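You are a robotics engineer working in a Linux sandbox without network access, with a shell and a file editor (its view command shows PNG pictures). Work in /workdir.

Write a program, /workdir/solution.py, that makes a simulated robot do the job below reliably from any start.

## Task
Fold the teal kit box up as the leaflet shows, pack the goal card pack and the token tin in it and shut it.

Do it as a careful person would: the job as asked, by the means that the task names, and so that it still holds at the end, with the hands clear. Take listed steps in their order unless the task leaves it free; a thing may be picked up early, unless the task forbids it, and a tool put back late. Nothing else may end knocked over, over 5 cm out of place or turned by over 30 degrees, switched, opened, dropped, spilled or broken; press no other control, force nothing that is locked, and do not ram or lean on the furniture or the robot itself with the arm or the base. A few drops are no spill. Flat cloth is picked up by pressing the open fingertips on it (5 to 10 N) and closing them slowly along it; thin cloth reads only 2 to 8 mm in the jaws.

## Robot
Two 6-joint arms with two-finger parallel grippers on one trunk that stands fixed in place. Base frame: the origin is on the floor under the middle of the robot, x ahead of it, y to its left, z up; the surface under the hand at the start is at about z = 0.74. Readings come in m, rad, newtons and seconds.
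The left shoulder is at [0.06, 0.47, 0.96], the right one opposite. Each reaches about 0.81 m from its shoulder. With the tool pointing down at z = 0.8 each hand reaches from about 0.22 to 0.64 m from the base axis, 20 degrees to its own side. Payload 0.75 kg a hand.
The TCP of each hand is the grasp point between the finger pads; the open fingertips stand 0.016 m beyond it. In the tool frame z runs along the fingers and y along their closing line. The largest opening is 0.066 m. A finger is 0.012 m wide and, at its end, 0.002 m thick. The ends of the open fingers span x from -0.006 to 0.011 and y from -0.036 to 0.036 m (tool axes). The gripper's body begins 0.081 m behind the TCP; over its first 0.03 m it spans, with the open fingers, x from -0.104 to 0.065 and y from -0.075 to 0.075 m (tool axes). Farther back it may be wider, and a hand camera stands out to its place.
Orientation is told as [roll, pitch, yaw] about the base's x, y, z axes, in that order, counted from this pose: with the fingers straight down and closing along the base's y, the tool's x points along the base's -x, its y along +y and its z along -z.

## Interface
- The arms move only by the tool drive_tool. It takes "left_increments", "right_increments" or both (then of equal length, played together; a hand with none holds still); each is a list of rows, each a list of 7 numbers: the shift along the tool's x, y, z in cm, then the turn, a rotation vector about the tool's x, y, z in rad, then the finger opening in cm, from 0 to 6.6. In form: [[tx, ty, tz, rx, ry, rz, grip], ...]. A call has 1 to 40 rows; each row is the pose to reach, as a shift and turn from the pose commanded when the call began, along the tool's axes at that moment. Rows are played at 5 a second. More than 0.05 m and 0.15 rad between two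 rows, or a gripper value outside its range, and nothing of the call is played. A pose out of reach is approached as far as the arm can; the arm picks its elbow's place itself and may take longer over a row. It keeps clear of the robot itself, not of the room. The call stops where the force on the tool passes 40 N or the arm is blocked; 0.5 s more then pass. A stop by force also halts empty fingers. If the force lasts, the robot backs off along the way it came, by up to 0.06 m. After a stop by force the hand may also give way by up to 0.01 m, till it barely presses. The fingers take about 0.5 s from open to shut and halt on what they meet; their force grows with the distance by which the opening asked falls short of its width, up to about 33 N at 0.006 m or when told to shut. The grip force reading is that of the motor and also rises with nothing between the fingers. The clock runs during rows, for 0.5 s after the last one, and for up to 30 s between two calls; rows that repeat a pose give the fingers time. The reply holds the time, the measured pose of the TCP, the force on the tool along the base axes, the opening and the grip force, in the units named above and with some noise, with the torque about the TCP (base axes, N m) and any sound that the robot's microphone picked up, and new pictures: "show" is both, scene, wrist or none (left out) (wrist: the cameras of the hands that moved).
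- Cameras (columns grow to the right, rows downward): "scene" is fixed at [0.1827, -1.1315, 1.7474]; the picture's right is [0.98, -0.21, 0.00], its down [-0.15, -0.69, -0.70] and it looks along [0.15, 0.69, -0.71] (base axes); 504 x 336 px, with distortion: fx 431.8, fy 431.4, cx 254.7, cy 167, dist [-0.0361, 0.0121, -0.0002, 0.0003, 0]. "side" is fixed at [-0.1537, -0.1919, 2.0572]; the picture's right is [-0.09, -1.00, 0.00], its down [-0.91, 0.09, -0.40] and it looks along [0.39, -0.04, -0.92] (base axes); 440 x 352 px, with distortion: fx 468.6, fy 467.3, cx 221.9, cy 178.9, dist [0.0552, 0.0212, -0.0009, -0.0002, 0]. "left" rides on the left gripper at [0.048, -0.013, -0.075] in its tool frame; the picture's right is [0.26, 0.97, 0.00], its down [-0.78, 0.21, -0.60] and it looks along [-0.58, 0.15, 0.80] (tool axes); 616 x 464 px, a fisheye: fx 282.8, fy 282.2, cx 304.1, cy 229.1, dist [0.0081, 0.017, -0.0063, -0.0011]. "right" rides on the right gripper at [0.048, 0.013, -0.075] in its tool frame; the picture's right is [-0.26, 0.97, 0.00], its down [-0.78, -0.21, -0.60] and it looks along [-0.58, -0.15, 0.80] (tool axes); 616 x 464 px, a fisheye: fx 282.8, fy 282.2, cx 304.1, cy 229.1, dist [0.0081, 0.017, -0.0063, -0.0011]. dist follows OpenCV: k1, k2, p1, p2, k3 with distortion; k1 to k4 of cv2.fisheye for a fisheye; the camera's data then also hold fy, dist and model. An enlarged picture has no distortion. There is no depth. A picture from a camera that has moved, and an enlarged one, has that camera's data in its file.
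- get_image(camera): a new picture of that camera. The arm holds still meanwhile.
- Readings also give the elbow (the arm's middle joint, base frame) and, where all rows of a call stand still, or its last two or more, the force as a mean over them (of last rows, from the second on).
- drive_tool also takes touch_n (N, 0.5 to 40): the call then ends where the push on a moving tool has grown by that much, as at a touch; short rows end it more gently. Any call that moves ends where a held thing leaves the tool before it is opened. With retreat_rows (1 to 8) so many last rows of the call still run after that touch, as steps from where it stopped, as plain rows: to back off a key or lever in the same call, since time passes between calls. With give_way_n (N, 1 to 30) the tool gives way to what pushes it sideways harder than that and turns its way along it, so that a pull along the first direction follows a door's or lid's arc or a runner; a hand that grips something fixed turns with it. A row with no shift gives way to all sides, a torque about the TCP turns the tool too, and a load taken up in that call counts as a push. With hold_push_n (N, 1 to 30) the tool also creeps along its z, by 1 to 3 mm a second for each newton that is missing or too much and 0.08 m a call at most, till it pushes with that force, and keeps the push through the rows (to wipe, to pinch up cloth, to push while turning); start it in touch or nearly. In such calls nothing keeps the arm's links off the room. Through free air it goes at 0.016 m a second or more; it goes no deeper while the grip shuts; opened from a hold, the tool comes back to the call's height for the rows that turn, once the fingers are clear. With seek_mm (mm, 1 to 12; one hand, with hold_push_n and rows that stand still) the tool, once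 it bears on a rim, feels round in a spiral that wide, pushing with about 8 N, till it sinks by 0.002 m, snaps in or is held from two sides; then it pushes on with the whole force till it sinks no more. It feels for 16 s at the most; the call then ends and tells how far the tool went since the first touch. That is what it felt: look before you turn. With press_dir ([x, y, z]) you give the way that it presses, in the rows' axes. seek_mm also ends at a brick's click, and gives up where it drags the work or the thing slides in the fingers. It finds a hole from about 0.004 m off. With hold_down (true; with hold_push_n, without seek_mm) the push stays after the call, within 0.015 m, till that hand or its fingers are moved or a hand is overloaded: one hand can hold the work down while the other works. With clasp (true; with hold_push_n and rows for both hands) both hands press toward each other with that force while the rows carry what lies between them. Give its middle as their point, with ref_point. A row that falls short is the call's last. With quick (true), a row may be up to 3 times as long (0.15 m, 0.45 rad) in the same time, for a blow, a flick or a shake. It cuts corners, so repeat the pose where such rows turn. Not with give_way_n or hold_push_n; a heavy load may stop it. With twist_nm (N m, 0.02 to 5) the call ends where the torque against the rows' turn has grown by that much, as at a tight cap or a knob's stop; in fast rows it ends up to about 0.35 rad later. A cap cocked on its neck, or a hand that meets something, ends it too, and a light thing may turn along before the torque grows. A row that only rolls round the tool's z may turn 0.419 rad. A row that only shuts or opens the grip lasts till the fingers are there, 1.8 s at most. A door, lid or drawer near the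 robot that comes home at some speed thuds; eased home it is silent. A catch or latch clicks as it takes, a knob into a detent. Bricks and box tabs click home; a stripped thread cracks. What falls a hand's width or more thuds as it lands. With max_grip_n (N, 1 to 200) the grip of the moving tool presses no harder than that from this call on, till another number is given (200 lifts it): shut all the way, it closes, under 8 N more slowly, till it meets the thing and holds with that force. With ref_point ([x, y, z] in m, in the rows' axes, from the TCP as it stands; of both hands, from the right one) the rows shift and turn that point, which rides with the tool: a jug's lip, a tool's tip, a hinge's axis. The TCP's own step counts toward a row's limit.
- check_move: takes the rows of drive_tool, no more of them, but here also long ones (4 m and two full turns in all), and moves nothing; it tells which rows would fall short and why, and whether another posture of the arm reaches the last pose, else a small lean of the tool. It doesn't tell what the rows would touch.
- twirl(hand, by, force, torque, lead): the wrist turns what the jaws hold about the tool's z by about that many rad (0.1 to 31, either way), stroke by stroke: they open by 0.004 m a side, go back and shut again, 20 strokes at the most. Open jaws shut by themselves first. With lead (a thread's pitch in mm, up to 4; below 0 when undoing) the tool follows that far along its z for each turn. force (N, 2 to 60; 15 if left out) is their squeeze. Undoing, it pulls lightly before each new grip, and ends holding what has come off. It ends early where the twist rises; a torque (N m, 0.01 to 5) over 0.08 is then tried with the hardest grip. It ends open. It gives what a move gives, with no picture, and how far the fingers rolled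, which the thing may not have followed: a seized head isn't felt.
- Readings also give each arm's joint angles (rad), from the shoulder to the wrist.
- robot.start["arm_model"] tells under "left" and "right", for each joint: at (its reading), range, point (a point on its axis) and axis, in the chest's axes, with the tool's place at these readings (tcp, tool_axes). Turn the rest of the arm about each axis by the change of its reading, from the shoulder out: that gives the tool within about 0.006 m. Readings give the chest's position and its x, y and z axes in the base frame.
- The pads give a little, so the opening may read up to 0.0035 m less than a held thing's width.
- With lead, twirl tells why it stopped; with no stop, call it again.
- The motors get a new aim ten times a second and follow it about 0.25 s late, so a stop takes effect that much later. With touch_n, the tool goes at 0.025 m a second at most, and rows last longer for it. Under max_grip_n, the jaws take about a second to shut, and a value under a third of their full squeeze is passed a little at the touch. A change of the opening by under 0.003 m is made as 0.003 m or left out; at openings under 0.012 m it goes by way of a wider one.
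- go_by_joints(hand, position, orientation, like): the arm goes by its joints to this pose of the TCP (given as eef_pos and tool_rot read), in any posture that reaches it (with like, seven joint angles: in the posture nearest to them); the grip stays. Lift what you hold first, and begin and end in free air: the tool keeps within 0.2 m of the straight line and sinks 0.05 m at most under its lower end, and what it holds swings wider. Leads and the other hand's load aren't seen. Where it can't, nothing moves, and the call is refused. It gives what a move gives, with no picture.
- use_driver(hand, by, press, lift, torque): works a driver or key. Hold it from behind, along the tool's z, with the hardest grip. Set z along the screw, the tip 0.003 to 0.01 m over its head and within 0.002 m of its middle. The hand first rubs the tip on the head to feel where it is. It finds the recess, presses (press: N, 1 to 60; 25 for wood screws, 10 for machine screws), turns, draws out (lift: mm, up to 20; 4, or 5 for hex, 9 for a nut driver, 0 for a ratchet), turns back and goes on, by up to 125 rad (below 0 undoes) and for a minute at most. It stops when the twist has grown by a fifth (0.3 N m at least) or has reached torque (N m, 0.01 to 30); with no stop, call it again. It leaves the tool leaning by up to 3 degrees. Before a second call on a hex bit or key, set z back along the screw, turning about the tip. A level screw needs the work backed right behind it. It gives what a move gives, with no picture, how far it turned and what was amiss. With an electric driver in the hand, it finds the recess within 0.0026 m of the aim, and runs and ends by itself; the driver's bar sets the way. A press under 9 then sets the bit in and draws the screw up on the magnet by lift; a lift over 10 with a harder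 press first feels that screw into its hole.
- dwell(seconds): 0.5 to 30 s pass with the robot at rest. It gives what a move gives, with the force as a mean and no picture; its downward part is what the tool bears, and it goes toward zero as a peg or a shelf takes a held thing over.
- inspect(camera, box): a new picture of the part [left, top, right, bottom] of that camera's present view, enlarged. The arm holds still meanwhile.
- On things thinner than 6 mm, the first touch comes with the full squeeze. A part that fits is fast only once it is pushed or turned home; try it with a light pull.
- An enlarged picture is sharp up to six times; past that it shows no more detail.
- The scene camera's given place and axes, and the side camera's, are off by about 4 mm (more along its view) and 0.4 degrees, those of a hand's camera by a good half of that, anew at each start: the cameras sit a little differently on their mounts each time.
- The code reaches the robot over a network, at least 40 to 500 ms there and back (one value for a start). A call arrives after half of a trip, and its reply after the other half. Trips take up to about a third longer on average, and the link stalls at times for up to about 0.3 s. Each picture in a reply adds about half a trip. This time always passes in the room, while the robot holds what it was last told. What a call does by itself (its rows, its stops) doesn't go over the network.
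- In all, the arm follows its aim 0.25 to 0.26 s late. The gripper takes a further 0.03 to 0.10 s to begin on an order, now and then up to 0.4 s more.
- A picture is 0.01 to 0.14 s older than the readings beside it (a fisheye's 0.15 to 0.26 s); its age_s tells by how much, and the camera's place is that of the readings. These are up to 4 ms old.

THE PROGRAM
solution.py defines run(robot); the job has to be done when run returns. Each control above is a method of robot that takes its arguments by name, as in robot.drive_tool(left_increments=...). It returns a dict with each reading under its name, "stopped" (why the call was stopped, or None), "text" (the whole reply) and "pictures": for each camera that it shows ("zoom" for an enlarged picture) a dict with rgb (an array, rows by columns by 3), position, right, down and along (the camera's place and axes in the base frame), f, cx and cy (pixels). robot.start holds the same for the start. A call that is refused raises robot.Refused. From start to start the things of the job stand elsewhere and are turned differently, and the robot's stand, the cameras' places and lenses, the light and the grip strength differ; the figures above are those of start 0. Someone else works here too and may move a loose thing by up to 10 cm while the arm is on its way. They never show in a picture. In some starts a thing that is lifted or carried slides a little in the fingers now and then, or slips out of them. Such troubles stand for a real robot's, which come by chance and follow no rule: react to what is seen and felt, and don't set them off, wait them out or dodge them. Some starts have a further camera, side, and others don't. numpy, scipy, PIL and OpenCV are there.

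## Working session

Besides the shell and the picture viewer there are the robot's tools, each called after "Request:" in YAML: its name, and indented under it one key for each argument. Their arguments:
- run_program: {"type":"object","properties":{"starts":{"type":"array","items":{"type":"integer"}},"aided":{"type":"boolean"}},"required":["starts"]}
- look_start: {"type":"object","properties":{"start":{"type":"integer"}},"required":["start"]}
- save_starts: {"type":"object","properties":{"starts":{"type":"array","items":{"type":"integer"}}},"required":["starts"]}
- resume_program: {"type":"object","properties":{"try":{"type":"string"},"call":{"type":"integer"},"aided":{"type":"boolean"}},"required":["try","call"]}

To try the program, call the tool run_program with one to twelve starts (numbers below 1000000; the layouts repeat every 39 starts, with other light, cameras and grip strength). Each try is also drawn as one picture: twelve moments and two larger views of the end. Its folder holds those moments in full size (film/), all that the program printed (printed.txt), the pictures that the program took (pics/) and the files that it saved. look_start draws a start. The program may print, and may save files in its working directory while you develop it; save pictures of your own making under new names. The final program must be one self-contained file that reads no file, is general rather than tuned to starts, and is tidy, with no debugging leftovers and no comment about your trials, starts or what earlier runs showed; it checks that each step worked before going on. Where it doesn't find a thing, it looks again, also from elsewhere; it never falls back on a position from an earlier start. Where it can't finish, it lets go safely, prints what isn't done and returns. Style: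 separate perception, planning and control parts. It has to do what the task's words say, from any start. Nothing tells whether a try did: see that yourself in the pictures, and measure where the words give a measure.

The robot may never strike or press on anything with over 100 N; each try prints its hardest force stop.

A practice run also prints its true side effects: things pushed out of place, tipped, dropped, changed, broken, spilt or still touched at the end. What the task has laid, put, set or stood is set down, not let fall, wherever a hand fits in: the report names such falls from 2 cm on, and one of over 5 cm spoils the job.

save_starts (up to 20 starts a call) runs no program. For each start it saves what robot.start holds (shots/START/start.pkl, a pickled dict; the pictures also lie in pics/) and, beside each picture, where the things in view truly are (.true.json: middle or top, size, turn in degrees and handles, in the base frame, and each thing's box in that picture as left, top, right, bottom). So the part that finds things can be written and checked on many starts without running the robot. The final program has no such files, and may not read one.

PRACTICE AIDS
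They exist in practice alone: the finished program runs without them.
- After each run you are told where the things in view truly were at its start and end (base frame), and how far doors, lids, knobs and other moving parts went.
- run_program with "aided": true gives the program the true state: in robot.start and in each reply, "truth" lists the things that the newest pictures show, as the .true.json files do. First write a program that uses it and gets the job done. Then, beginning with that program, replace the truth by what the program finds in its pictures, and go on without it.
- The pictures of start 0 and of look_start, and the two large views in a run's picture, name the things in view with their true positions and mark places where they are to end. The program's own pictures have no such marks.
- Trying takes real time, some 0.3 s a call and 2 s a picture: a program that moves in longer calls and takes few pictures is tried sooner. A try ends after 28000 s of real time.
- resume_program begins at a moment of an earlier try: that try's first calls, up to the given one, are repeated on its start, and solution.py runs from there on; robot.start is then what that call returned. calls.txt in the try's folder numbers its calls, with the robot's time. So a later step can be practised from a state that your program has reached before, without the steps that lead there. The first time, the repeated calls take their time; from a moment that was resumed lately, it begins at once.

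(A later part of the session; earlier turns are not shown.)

View /workdir/view/m.png

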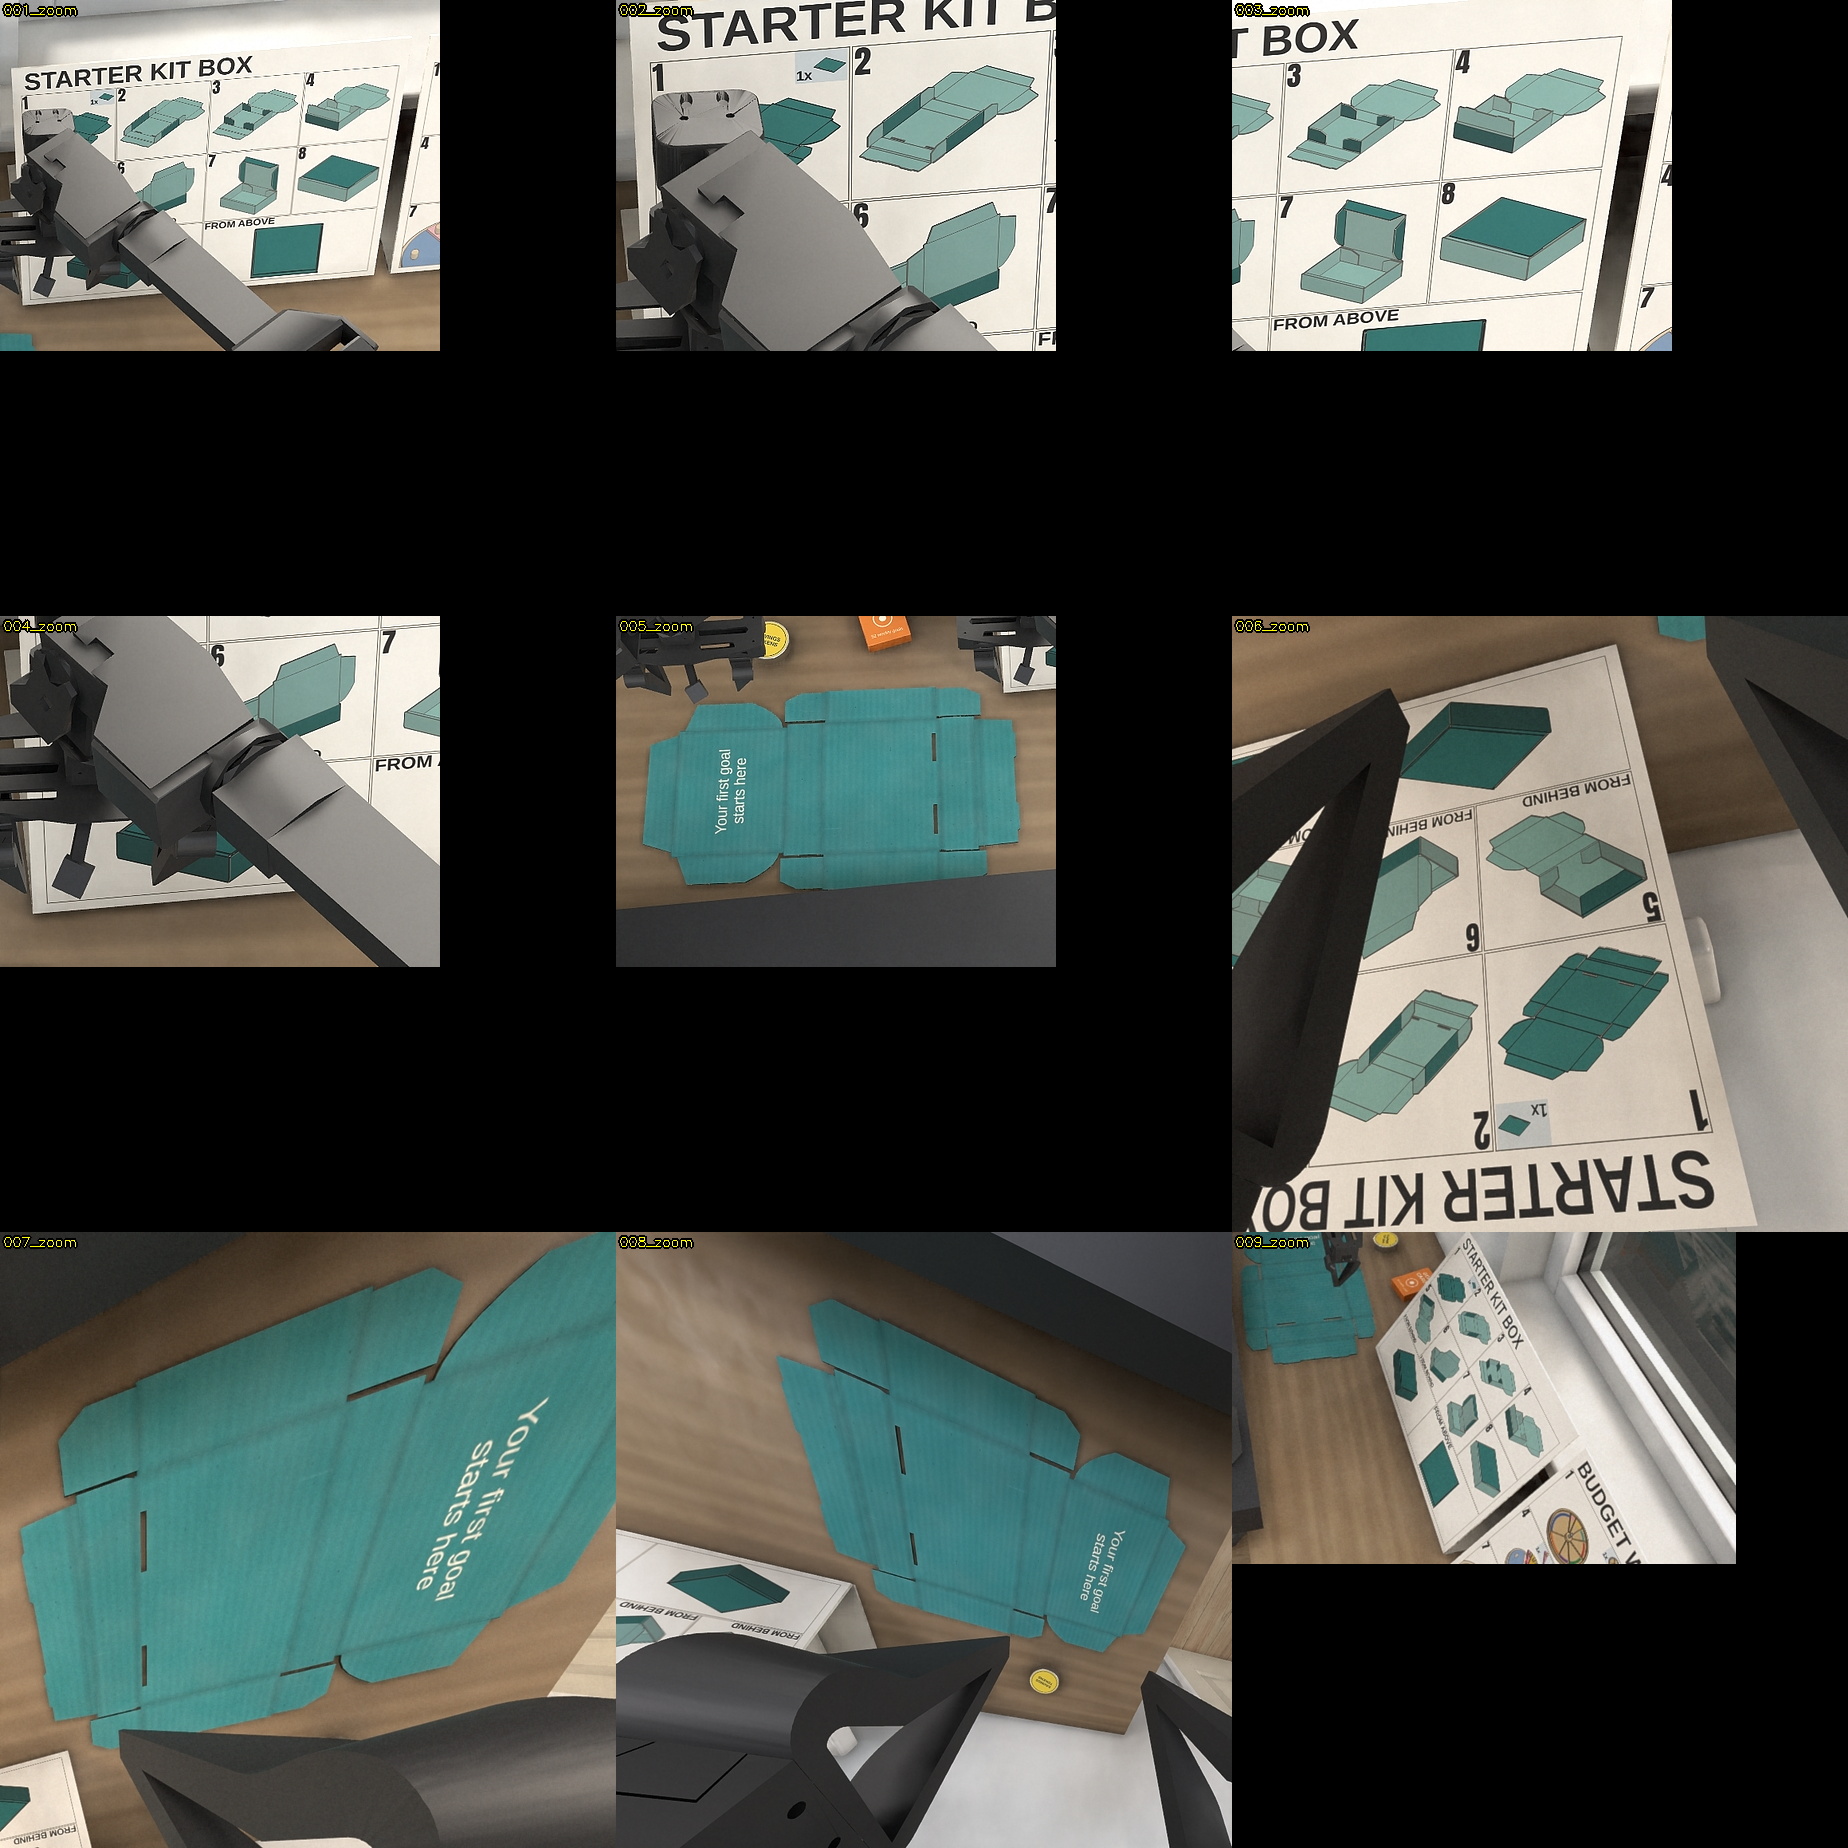

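```bash
cd /workdir; python3 - <<'E'
import json,glob,numpy as np,collections
acc=collections.defaultdict(lambda: collections.defaultdict(list))
for i in range(20):
    T={}
    for f in glob.glob(f'shots/{i}/pics/*.true.json'):
        for t in json.load(open(f))['things']: T[t['name']]=t
    b=T['teal kit box']; 
    # refine yaw from far points
    c=np.array(b['centre']); 
    a=np.array(T['teal kit box lid flap']['centre'])-c if 'teal kit box lid flap' in T else None
    yaw=np.radians(b['yaw'])
    if a is not None and 'teal kit box inner wall' in T:
        a=np.array(T['teal kit box lid flap']['centre'])-np.array(T['teal kit box inner wall']['centre']); yaw=np.arctan2(a[1],a[0])-np.pi/2
    R=np.array([[np.cos(yaw),-np.sin(yaw),0],[np.sin(yaw),np.cos(yaw),0],[0,0,1]])
    for n,t in T.items():
        if not n.startswith('teal'): continue
        for k in ('centre','pivot','top'):
            if k in t: acc[n][k].append(R.T@(np.array(t[k])-c)*1000)
        if 'handles' in t: acc[n]['h'].append(R.T@(np.array(t['handles'][0])-c)*1000)
        if 'axis' in t: acc[n]['axis'].append(R.T@np.array(t['axis'])); acc[n]['so'].append(t['shut_open'])
for n in sorted(acc):
    print(n,len(list(acc[n].values())[0]),{k:np.round(np.mean(v,0),1).tolist() for k,v in acc[n].items()})
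print(sorted(set(k for t in T.values() for k in t)))
import pickle
for i in range(20):
    s=pickle.load(open(f'shots/{i}/start.pkl','rb'))
    print(i,list(s['pictures']),s['left_eef_pos'],s['right_eef_pos'],s['chest position'],s['arm_model']['left']['point'][1],s['pictures']['scene']['position'],s['pictures'].get('side',{}).get('position'),s['pictures']['left']['rgb'].shape,s['pictures']['left']['f'])
E
```

```text
teal kit box 20 {'centre': [0.0, 0.0, 0.0]}
teal kit box back wall 20 {'centre': [-0.1, 93.2, 0.0], 'pivot': [-0.1, 71.6, 0.0], 'axis': [1.0, 0.0, 0.0], 'so': [90.0, 0.0]}
teal kit box front wall 19 {'centre': [-0.0, -93.4, 0.0], 'pivot': [0.0, -71.7, 0.0], 'axis': [-1.0, -0.0, 0.0], 'so': [90.0, 0.0]}
teal kit box inner wall 18 {'centre': [-0.0, -142.7, 0.0], 'pivot': [-0.3, -121.4, 0.0], 'h': [-0.1, -155.7, 0.0], 'axis': [-1.0, 0.0, 0.0], 'so': [90.0, 0.0]}
teal kit box inside 20 {'top': [-0.0, 1.8, 2.0]}
teal kit box left back ear 12 {'centre': [-105.6, 92.4, 0.0], 'pivot': [-106.4, 68.0, 0.0], 'h': [-96.8, 110.6, 0.0], 'axis': [1.0, 0.0, 0.0], 'so': [90.0, 0.0]}
teal kit box left front ear 13 {'centre': [-105.4, -95.3, 0.0], 'pivot': [-106.3, -68.2, 0.0], 'h': [-96.6, -116.4, 0.0], 'axis': [-1.0, 0.0, 0.0], 'so': [90.0, 0.0]}
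teal kit box left lid wing 14 {'centre': [-95.8, 183.9, 0.0], 'pivot': [-79.8, 181.3, 0.0], 'h': [-106.7, 193.6, 0.0], 'axis': [-0.0, 1.0, 0.0], 'so': [90.0, 0.0]}
teal kit box left side 14 {'centre': [-105.8, -0.1, 0.0], 'pivot': [-84.0, -0.1, 0.0], 'axis': [-0.0, 1.0, 0.0], 'so': [90.0, 0.0]}
teal kit box lid 19 {'centre': [0.1, 181.3, 0.0], 'pivot': [-0.0, 114.7, 0.0], 'axis': [1.0, 0.0, 0.0], 'so': [90.0, 0.0]}
teal kit box lid flap 15 {'centre': [-0.3, 264.7, 0.0], 'pivot': [-0.1, 247.6, 0.0], 'h': [-0.2, 274.5, 0.0], 'axis': [1.0, 0.0, 0.0], 'so': [90.0, 0.0]}
teal kit box right back ear 17 {'centre': [105.5, 92.6, 0.0], 'pivot': [106.3, 68.2, 0.0], 'h': [101.1, 110.7, 0.0], 'axis': [1.0, 0.0, 0.0], 'so': [90.0, 0.0]}
teal kit box right front ear 17 {'centre': [105.5, -95.6, 0.0], 'pivot': [106.2, -68.3, 0.0], 'h': [101.3, -116.3, 0.0], 'axis': [-1.0, -0.0, 0.0], 'so': [90.0, 0.0]}
teal kit box right lid wing 18 {'centre': [95.8, 184.0, 0.0], 'pivot': [79.5, 181.3, 0.0], 'h': [106.6, 193.7, 0.0], 'axis': [0.0, -1.0, 0.0], 'so': [90.0, 0.0]}
teal kit box right side 18 {'centre': [105.6, -0.1, 0.0], 'pivot': [84.0, -0.0, 0.0], 'axis': [0.0, -1.0, 0.0], 'so': [90.0, 0.0]}
teal kit box wall top 18 {'centre': [-0.1, -118.3, 0.0], 'pivot': [-0.0, -114.7, 0.0], 'axis': [-1.0, 0.0, 0.0], 'so': [90.0, 0.0]}
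['axis', 'box', 'centre', 'foot_top_z', 'handles', 'moves', 'name', 'now', 'pivot', 'shut_open', 'size', 'tilt', 'top', 'yaw']
0 ['scene', 'right', 'left', 'side'] [0.349, 0.047, 1.0223] [0.3537, -0.2815, 0.9831] [-0.0, 0.0001, 0.96] [0.06, 0.47, 0.0] [ 0.1827 -1.1315  1.7474] [-0.1537 -0.1919  2.0572] (464, 616, 3) 282.8
1 ['scene', 'right', 'left', 'side'] [0.3787, 0.1755, 0.9719] [0.3565, -0.2171, 1.0055] [-0.0, 0.0, 0.9601] [0.06, 0.47, 0.0] [ 0.0583 -0.9387  1.3927] [0.4953 0.7173 1.1685] (464, 616, 3) 282.8
2 ['scene', 'right', 'left', 'side'] [0.3285, 0.1297, 1.0399] [0.3909, -0.1434, 0.9697] [0.0002, 0.0001, 0.9601] [0.06, 0.47, 0.0] [0.3842 0.68   1.4309] [ 0.0078 -1.016   1.2666] (464, 616, 3) 282.8
3 ['scene', 'right', 'left', 'side'] [0.3865, 0.1549, 0.9687] [0.3924, -0.1368, 0.9742] [0.0, -0.0, 0.96] [0.06, 0.47, 0.0] [-0.0711  0.4312  1.5486] [0.3056 0.7784 1.1132] (464, 616, 3) 282.8
4 ['scene', 'right', 'left', 'side'] [0.3292, 0.1267, 0.9855] [0.3361, -0.1068, 1.0201] [0.0, 0.0, 0.9601] [0.06, 0.47, 0.0] [-0.1451 -0.0244  1.4877] [0.3109 0.763  1.0791] (464, 616, 3) 282.8
5 ['scene', 'right', 'left', 'side'] [0.3555, 0.219, 1.0088] [0.274, -0.0911, 1.064] [-0.0001, 0.0, 0.9599] [0.06, 0.47, 0.0] [ 0.2975 -0.7553  1.5951] [-0.1984  0.303   1.5952] (464, 616, 3) 282.8
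6 ['scene', 'right', 'left', 'side'] [0.2824, 0.0595, 1.0648] [0.3552, -0.3006, 1.0539] [-0.0002, 0.0001, 0.96] [0.06, 0.47, 0.0] [ 0.4572 -1.0091  1.4656] [-0.094  -1.3811  1.3279] (464, 616, 3) 282.8
7 ['scene', 'right', 'left', 'side'] [0.3497, 0.6854, 0.9879] [0.409, -0.2771, 1.0534] [-0.0002, -0.0, 0.96] [0.06, 0.47, 0.0] [-0.1145 -0.4895  1.8018] [ 0.105  -1.0148  1.3138] (464, 616, 3) 282.8
8 ['scene', 'right', 'left', 'side'] [0.3108, 0.1676, 1.064] [0.3278, -0.1309, 0.9902] [-0.0, -0.0001, 0.9599] [0.06, 0.47, 0.0] [-0.1471 -0.0147  1.4832] [0.4644 0.7035 1.1789] (464, 616, 3) 282.8
9 ['scene', 'right', 'left', 'side'] [0.4078, 0.3042, 1.0626] [0.3525, -0.0009, 0.9764] [-0.0001, 0.0001, 0.96] [0.06, 0.47, 0.0] [ 0.4409 -1.1017  1.6426] [-0.4248 -0.9971  2.1095] (464, 616, 3) 282.8
10 ['scene', 'right', 'left', 'side'] [0.3629, 0.2065, 0.9862] [0.275, -0.0873, 1.0657] [-0.0001, -0.0001, 0.96] [0.06, 0.47, 0.0] [ 0.4269 -1.1568  1.6672] [-0.3901 -0.9731  2.199 ] (464, 616, 3) 282.8
11 ['scene', 'right', 'left', 'side'] [0.3266, 0.1341, 1.0179] [0.324, -0.1394, 1.0433] [-0.0001, 0.0, 0.9601] [0.06, 0.47, 0.0] [ 0.0799 -0.869   1.4721] [0.3664 0.679  1.1884] (464, 616, 3) 282.8
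12 ['scene', 'right', 'left', 'side'] [0.4138, 0.2326, 0.9658] [0.3311, -0.7103, 1.0276] [-0.0001, -0.0001, 0.96] [0.06, 0.47, 0.0] [-0.0236 -0.9373  1.9317] [-0.0313 -1.037   1.1629] (464, 616, 3) 282.8
13 ['scene', 'right', 'left', 'side'] [0.3242, 0.1401, 1.0449] [0.4073, -0.2203, 0.9817] [-0.0, 0.0001, 0.9598] [0.06, 0.47, 0.0] [ 0.0795 -0.8553  1.4756] [0.3403 0.7154 1.1515] (464, 616, 3) 282.8
14 ['scene', 'right', 'left', 'side'] [0.4471, 0.291, 0.9983] [0.2814, -0.0626, 1.0569] [-0.0, -0.0001, 0.96] [0.06, 0.47, 0.0] [ 0.5055 -0.6207  1.6535] [ 0.0465 -0.9321  1.2241] (464, 616, 3) 282.8
15 ['scene', 'right', 'left', 'side'] [0.3701, 0.1927, 0.971] [0.3241, -0.1378, 0.9881] [-0.0, 0.0, 0.96] [0.06, 0.47, 0.0] [ 0.4903 -0.8671  1.4478] [ 0.0019 -0.1416  1.7679] (464, 616, 3) 282.8
16 ['scene', 'right', 'left', 'side'] [0.4712, 0.3241, 0.9681] [0.344, -0.0729, 0.9862] [0.0001, -0.0001, 0.96] [0.06, 0.47, 0.0] [-0.1303  0.0105  1.5007] [0.3664 0.7956 1.0973] (464, 616, 3) 282.8
17 ['scene', 'right', 'left', 'side'] [0.2766, 0.0829, 1.0552] [0.3521, -0.2248, 1.0543] [-0.0, -0.0001, 0.9601] [0.06, 0.47, 0.0] [-0.002  -0.873   1.3876] [0.5274 0.9947 1.3166] (464, 616, 3) 282.8
18 ['scene', 'right', 'left', 'side'] [0.3516, -0.0063, 0.9779] [0.3787, -0.3361, 1.0618] [0.0001, -0.0002, 0.9601] [0.06, 0.47, 0.0] [ 0.3189 -1.0542  1.9175] [ 0.0365 -1.0676  1.2542] (464, 616, 3) 282.8
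19 ['scene', 'right', 'left', 'side'] [0.4062, 0.3183, 0.9777] [0.2885, -0.0079, 1.0443] [-0.0001, 0.0, 0.9597] [0.06, 0.47, 0.0] [ 0.1283 -0.9024  1.2936] [0.5136 0.7718 1.262 ] (464, 616, 3) 282.8
```

```bash
cd /workdir; python3 -c "
import cv2
for f in ['runs/002_start0/film.png','runs/002_start0/film/00_0s.png']: print(cv2.imread(f).shape)"; pip list 2>/dev/null
```

```text
(1000, 1280, 3)
(400, 640, 3)
```

View /workdir/runs/002_start0/film.png

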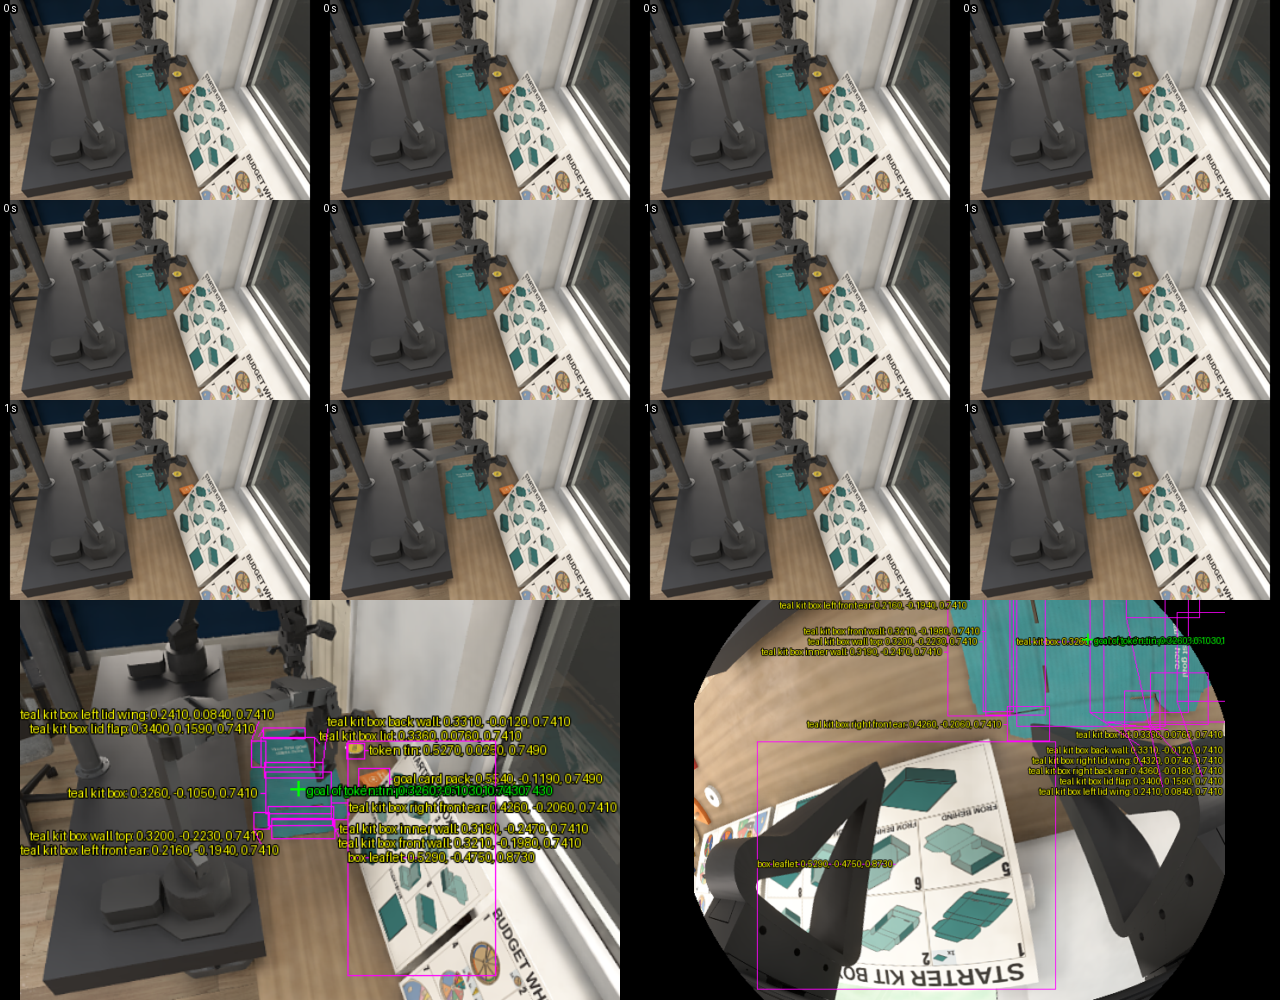

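```bash
cd /workdir; mkdir -p dev; cat > dev/base.py <<'E'
import numpy as np, cv2, json, pickle
from scipy.spatial.transform import Rotation as Rot
R0=np.diag([-1.,1,-1])
def rot_of(rpy): return Rot.from_euler('xyz',rpy).as_matrix()@R0
def rpy_of(R): return Rot.from_matrix(R@R0).as_euler('xyz')
def rv(v): return Rot.from_rotvec(v).as_matrix()
def logr(R): return Rot.from_matrix(R).as_rotvec()
def Rz(a): return rv([0,0,a])
def Rx(a): return rv([a,0,0])
def Ry(a): return rv([0,a,0])
D=np.pi/180
def load_pic(path):
    j=json.load(open(path[:-4]+'.json'))
    p={k:(np.array(v) if isinstance(v,list) else v) for k,v in j.items()}
    p['rgb']=cv2.imread(path)[...,::-1].copy(); return p
def camR(p): return np.array([p['right'],p['down'],p['along']]).T
def proj_cam(p,X):
    X=np.asarray(X,float); x,y,z=X[...,0],X[...,1],X[...,2]
    m=p.get('model'); fx=p['f']; fy=p.get('fy',fx)
    if m=='fisheye':
        r=np.hypot(x,y)+1e-12; t=np.arctan2(r,z); k=p['dist']; t2=t*t
        d=t*(1+t2*(k[0]+t2*(k[1]+t2*(k[2]+t2*k[3]))))/r
        a,b=x*d,y*d
    else:
        a,b=x/z,y/z
        if m=='radial':
            k=p['dist']; r2=a*a+b*b; g=1+r2*(k[0]+r2*(k[1]+r2*k[4]))
            a,b=a*g+2*k[2]*a*b+k[3]*(r2+2*a*a), b*g+k[2]*(r2+2*b*b)+2*k[3]*a*b
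    return np.stack([fx*a+p['cx'],fy*b+p['cy']],-1)
def proj(p,X): return proj_cam(p,(np.asarray(X)-p['position'])@camR(p))
def ray_cam(p,uv):
    uv=np.asarray(uv,float); fx=p['f']; fy=p.get('fy',fx); m=p.get('model')
    a=(uv[...,0]-p['cx'])/fx; b=(uv[...,1]-p['cy'])/fy
    if m=='fisheye':
        d=np.hypot(a,b)+1e-12; t=d.copy(); k=p['dist']
        for _ in range(8):
            t2=t*t; t=d/(1+t2*(k[0]+t2*(k[1]+t2*(k[2]+t2*k[3]))))
        return np.stack([a/d*np.sin(t),b/d*np.sin(t),np.cos(t)],-1)
    x,y=a.copy(),b.copy()
    if m=='radial':
        k=p['dist']
        for _ in range(8):
            r2=x*x+y*y; g=1+r2*(k[0]+r2*(k[1]+r2*k[4]))
            x,y=(a-2*k[2]*x*y-k[3]*(r2+2*x*x))/g,(b-k[2]*(r2+2*y*y)-2*k[3]*x*y)/g
    v=np.stack([x,y,np.ones_like(x)],-1); return v/np.linalg.norm(v,axis=-1,keepdims=True)
def ray(p,uv): return ray_cam(p,uv)@camR(p).T
def on_plane(p,uv,z):
    d=ray(p,uv); return p['position']+d*((z-p['position'][2])/d[...,2])[...,None]
E
cat > solution.py <<'E'
import sys,os; sys.path.insert(0,'/workdir/dev')
print(os.getcwd())
from base import *
def brief(r,h):
    print('  ',r['t'],r[h+'_eef_pos'],r[h+'_tool_rot'],'F',r[h+'_force'],'w',r[h+'_width'],r['stopped'])
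def run(robot):
    print([a for a in dir(robot) if not a.startswith('_')])
    print(robot.start.keys()); print(str(robot.start['truth'])[:300])
    r=robot.check_move(left_increments=[[0,0,10,0,0,0,6.6],[0,0,40,0,0,0,6.6],[0,-30,0,0,0,0,6.6],[30,0,20,0,0,0,6.6]]); print(r)
    r=robot.go_by_joints(hand='right',position=[0.33,-0.30,1.0],orientation=[0,0,0]); print(r['text'])
    r=robot.go_by_joints(hand='left',position=[0.38,0.0,0.9],orientation=[0,0,0]); brief(r,'left')
    for k in range(2):
      for d in ([4,0,0],[0,4,0],[-4,0,0],[0,-4,0],[0,0,4],[0,0,-4]):
        r=robot.drive_tool(left_increments=[[x*(i+1)/4 for x in d]+[0,0,0,6.6] for i in range(4)]); brief(r,'left')
    for k in range(5):
        r=robot.drive_tool(left_increments=[[0,0,0,0,0,0,6.6]]); brief(r,'left')
    for k in range(8):
        r=robot.drive_tool(left_increments=[[0.2,0,0,0,0,0,6.6]]); brief(r,'left')
    for k in range(8):
        r=robot.drive_tool(left_increments=[[-0.2,0,0,0,0,0,6.6]]); brief(r,'left')
    r=robot.drive_tool(left_increments=[[0,0,0,0,0,0,0]]*4,show='both'); print(r['text'])
    r=robot.drive_tool(left_increments=[[0,0,i*0.5,0,0,0,0] for i in range(1,36)],touch_n=4,show='both'); print(r['text'])
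    r=robot.dwell(seconds=1);brief(r,'left')
    for k in range(6):
        r=robot.drive_tool(left_increments=[[0,0,0.3,0,0,0,0]]); brief(r,'left')
    for k in range(10):
        r=robot.drive_tool(left_increments=[[0,0,-0.3,0,0,0,0]]); brief(r,'left')
    r=robot.drive_tool(left_increments=[[0,0,0,0,0,0,0]]*20,hold_push_n=8,hold_down=True); print(r['text'])
    r=robot.inspect(camera='scene',box=[180,80,300,180])
    r=robot.inspect(camera='side',box=[110,130,200,220])
    r=robot.get_image(camera='right')
    r=robot.get_image(camera='left'); print(r.keys())
E
python3 - <<'E'
import sys; sys.path.insert(0,'/workdir/dev')
from base import *
p=load_pic('/workdir/runs/002_start0/pics/005_zoom.png')
S=3
u,v=np.meshgrid(np.arange(-140,140,1/S),np.arange(-175,295,1/S),indexing='ij')
X=np.stack([u,v,0*u],-1)/1000@Rz(-3*D).T+[0.326,-0.105,0.743]
uv=proj(p,X).astype(np.float32)
im=cv2.remap(p['rgb'][...,::-1].copy(),uv[...,0],uv[...,1],cv2.INTER_CUBIC)
cv2.imwrite('/workdir/view/m.png',im)
E
```

```text
(no output)
```

Request:
run_program:
  starts: [0]
  aided: true

```text
start 0: the program ran to its end; ended at 56 s after 60 calls; force stops 0; side effects: none; picture: runs/003_start0/film.png
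truly, at the start (base frame, m): teal kit box middle [0.326, -0.105, 0.741], turned -3.0 degrees; goal card pack middle [0.554, -0.119, 0.749], turned -78.0 degrees; teal kit box inside top [0.326, -0.103, 0.743], turned -3.0 degrees; token tin middle [0.527, 0.025, 0.749], turned -111.0 degrees; teal kit box inner wall middle [0.319, -0.247, 0.741], turned to 0.0 degrees (shut 90.0, open 0.0); teal kit box wall top middle [0.32, -0.223, 0.741], turned to -0.0 degrees (shut 90.0, open 0.0); teal kit box front wall middle [0.321, -0.198, 0.741], turned to -0.0 degrees (shut 90.0, open 0.0); teal kit box right front ear middle [0.426, -0.206, 0.741], turned to -0.0 degrees (shut 90.0, open 0.0); teal kit box lid middle [0.336, 0.076, 0.741], turned to 0.0 degrees (shut 90.0, open 0.0); teal kit box back wall middle [0.331, -0.012, 0.741], turned to -0.0 degrees (shut 90.0, open 0.0); teal kit box left front ear middle [0.216, -0.194, 0.741], turned to -0.0 degrees (shut 90.0, open 0.0); teal kit box right lid wing middle [0.432, 0.074, 0.741], turned to 0.0 degrees (shut 90.0, open 0.0); box leaflet middle [0.529, -0.475, 0.873], turned -90.0 degrees; teal kit box right back ear middle [0.436, -0.018, 0.741], turned to 0.0 degrees (shut 90.0, open 0.0); teal kit box lid flap middle [0.34, 0.159, 0.741], turned to 0.0 degrees (shut 90.0, open 0.0); teal kit box left lid wing middle [0.241, 0.084, 0.741], turned to 0.0 degrees (shut 90.0, open 0.0)
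truly, at the end (base frame, m): teal kit box middle [0.326, -0.105, 0.741], turned -3.0 degrees; goal card pack middle [0.554, -0.119, 0.749], turned -78.0 degrees; teal kit box inside top [0.326, -0.103, 0.743], turned -3.0 degrees; token tin middle [0.527, 0.025, 0.749], turned -111.0 degrees; teal kit box back wall middle [0.331, -0.012, 0.741], turned to -0.0 degrees (shut 90.0, open 0.0); teal kit box right back ear middle [0.436, -0.018, 0.741], turned to 0.0 degrees (shut 90.0, open 0.0); teal kit box lid middle [0.336, 0.076, 0.741], turned to 0.0 degrees (shut 90.0, open 0.0); teal kit box right lid wing middle [0.432, 0.074, 0.741], turned to 0.0 degrees (shut 90.0, open 0.0); teal kit box right side middle [0.432, -0.111, 0.741], turned to 0.0 degrees (shut 90.0, open 0.0); teal kit box left back ear middle [0.226, -0.007, 0.741], turned to 0.0 degrees (shut 90.0, open 0.0); teal kit box left lid wing middle [0.241, 0.084, 0.741], turned to 0.0 degrees (shut 90.0, open 0.0); teal kit box lid flap middle [0.34, 0.159, 0.741], turned to 0.0 degrees (shut 90.0, open 0.0); teal kit box left side middle [0.221, -0.099, 0.741], turned to 0.0 degrees (shut 90.0, open 0.0); teal kit box front wall middle [0.321, -0.198, 0.741], turned to -0.0 degrees (shut 90.0, open 0.0); teal kit box right front ear middle [0.426, -0.206, 0.741], turned to -0.0 degrees (shut 90.0, open 0.0); teal kit box wall top middle [0.32, -0.223, 0.741], turned to -0.0 degrees (shut 90.0, open 0.0)
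truly, parts that move: teal kit box inner wall turns from 90 (shut) to 0 (open) degrees: 0 at the start, 0 to 0 on the way, 0 at the end; teal kit box wall top turns from 90 (shut) to 0 (open) degrees: -0 at the start, -0 to -0 on the way, -0 at the end; teal kit box front wall turns from 90 (shut) to 0 (open) degrees: -0 at the start, -0 to -0 on the way, -0 at the end; teal kit box right front ear turns from 90 (shut) to 0 (open) degrees: -0 at the start, -0 to -0 on the way, -0 at the end; teal kit box lid turns from 90 (shut) to 0 (open) degrees: 0 at the start, 0 to 0 on the way, 0 at the end; teal kit box back wall turns from 90 (shut) to 0 (open) degrees: -0 at the start, -0 to -0 on the way, -0 at the end; teal kit box left front ear turns from 90 (shut) to 0 (open) degrees: -0 at the start, -0 to -0 on the way, -0 at the end; teal kit box right lid wing turns from 90 (shut) to 0 (open) degrees: 0 at the start, 0 to 0 on the way, 0 at the end
0, 1.0]]
stopped in row 2 (left hand): the force on the tool changed by as much as was asked; the commanded pose now lies on the row's line, as far along as the tool got
   38.7 [0.377, 0.003, 0.8897] [0.023, 0.016, 0.0] F [-6.6, 8.9, -2.0] w 0.0 None
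   39.5 [0.377, 0.003, 0.8897] [0.023, 0.014, 0.0] F [-4.0, 7.1, 0.4] w 0.0 None
   40.3 [0.378, 0.0017, 0.8895] [0.016, 0.01, 0.0] F [2.7, -3.4, 3.5] w 0.0 None
   41.1 [0.378, 0.0018, 0.8868] [0.016, 0.01, 0.0] F [2.3, -4.0, 2.7] w 0.0 None
   41.8 [0.3782, 0.0014, 0.8847] [0.014, 0.009, 0.0] F [2.4, -3.3, 2.7] w 0.0 None
   42.6 [0.3781, 0.0015, 0.8819] [0.014, 0.009, 0.0] F [1.4, -2.5, 2.5] w 0.0 None
   43.4 [0.3784, 0.0014, 0.8806] [0.012, 0.009, 0.0] F [-0.8, 1.2, 2.6] w 0.0 None
   44.1 [0.3784, 0.0014, 0.8804] [0.014, 0.009, 0.0] F [-3.5, 3.6, 1.2] w 0.0 None
   44.9 [0.3776, 0.0023, 0.8803] [0.017, 0.012, 0.0] F [-7.5, 10.0, -1.7] w 0.0 None
   45.6 [0.3777, 0.0024, 0.8829] [0.019, 0.012, 0.0] F [-7.9, 10.6, -2.2] w 0.0 None
   46.6 [0.3776, 0.0019, 0.8861] [0.019, 0.012, 0.0] F [-7.7, 10.5, -0.9] w 0.0 None
   47.4 [0.3776, 0.0022, 0.8884] [0.021, 0.014, 0.0] F [-7.1, 9.2, -1.3] w 0.0 None
   48.2 [0.3777, 0.0021, 0.8915] [0.019, 0.012, 0.0] F [-7.2, 10.8, -1.9] w 0.0 None
   48.9 [0.378, 0.0018, 0.896] [0.019, 0.012, 0.0] F [-8.2, 10.7, -2.4] w 0.0 None
   49.7 [0.3776, 0.0022, 0.8976] [0.021, 0.014, 0.0] F [-6.3, 10.3, -1.8] w 0.0 None
   50.4 [0.3779, 0.0016, 0.9016] [0.019, 0.012, 0.0] F [-8.2, 9.9, -1.3] w 0.0 None
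   51.4 [0.3777, 0.002, 0.9033] [0.021, 0.014, 0.0] F [-8.2, 10.1, -2.4] w 0.0 None
t: 56.0
left_eef_pos: [0.3783, 0.0021, 0.8434]
left_tool_rot: [0.014, 0.009, 0.002]
left_force: [-0.8, 2.4, 2.7]
left_mean force: [0.6, -1.19, 2.31]
left_still pressing with: 8
left_ft_torque: [0.2, 0.08, -0.02]
left_width: 0.0
left_finger_force: 26.2
left_joint angles: [0.974, 0.915, 0.0, 0.831, 0.0, 1.412, 0.974]
left_elbow: [0.214, 0.2431, 1.0961]
right_eef_pos: [0.3282, -0.3004, 0.9936]
right_tool_rot: [-0.01, 0.016, 0.002]
right_force: [0.1, -0.9, -0.9]
right_mean force: [-0.82, -0.36, -0.95]
right_ft_torque: [0.07, -0.14, 0.01]
right_width: 0.066
right_finger_force: 0.0
right_joint angles: [0.564, -0.098, 0.0, 1.908, 0.0, 1.351, 0.562]
right_elbow: [0.085, -0.4541, 1.264]
left joints allow a turn about the tool's z of: [4.014, -2.094]
chest position: [-0.0, 0.0001, 0.96]
chest axes: [[1.0, 0.0, 0.0], [0.0, 1.0, 0.0], [0.0, 0.0, 1.0]]
dict_keys(['stopped', 'text', 'taken', 'truth', 'pictures'])
```

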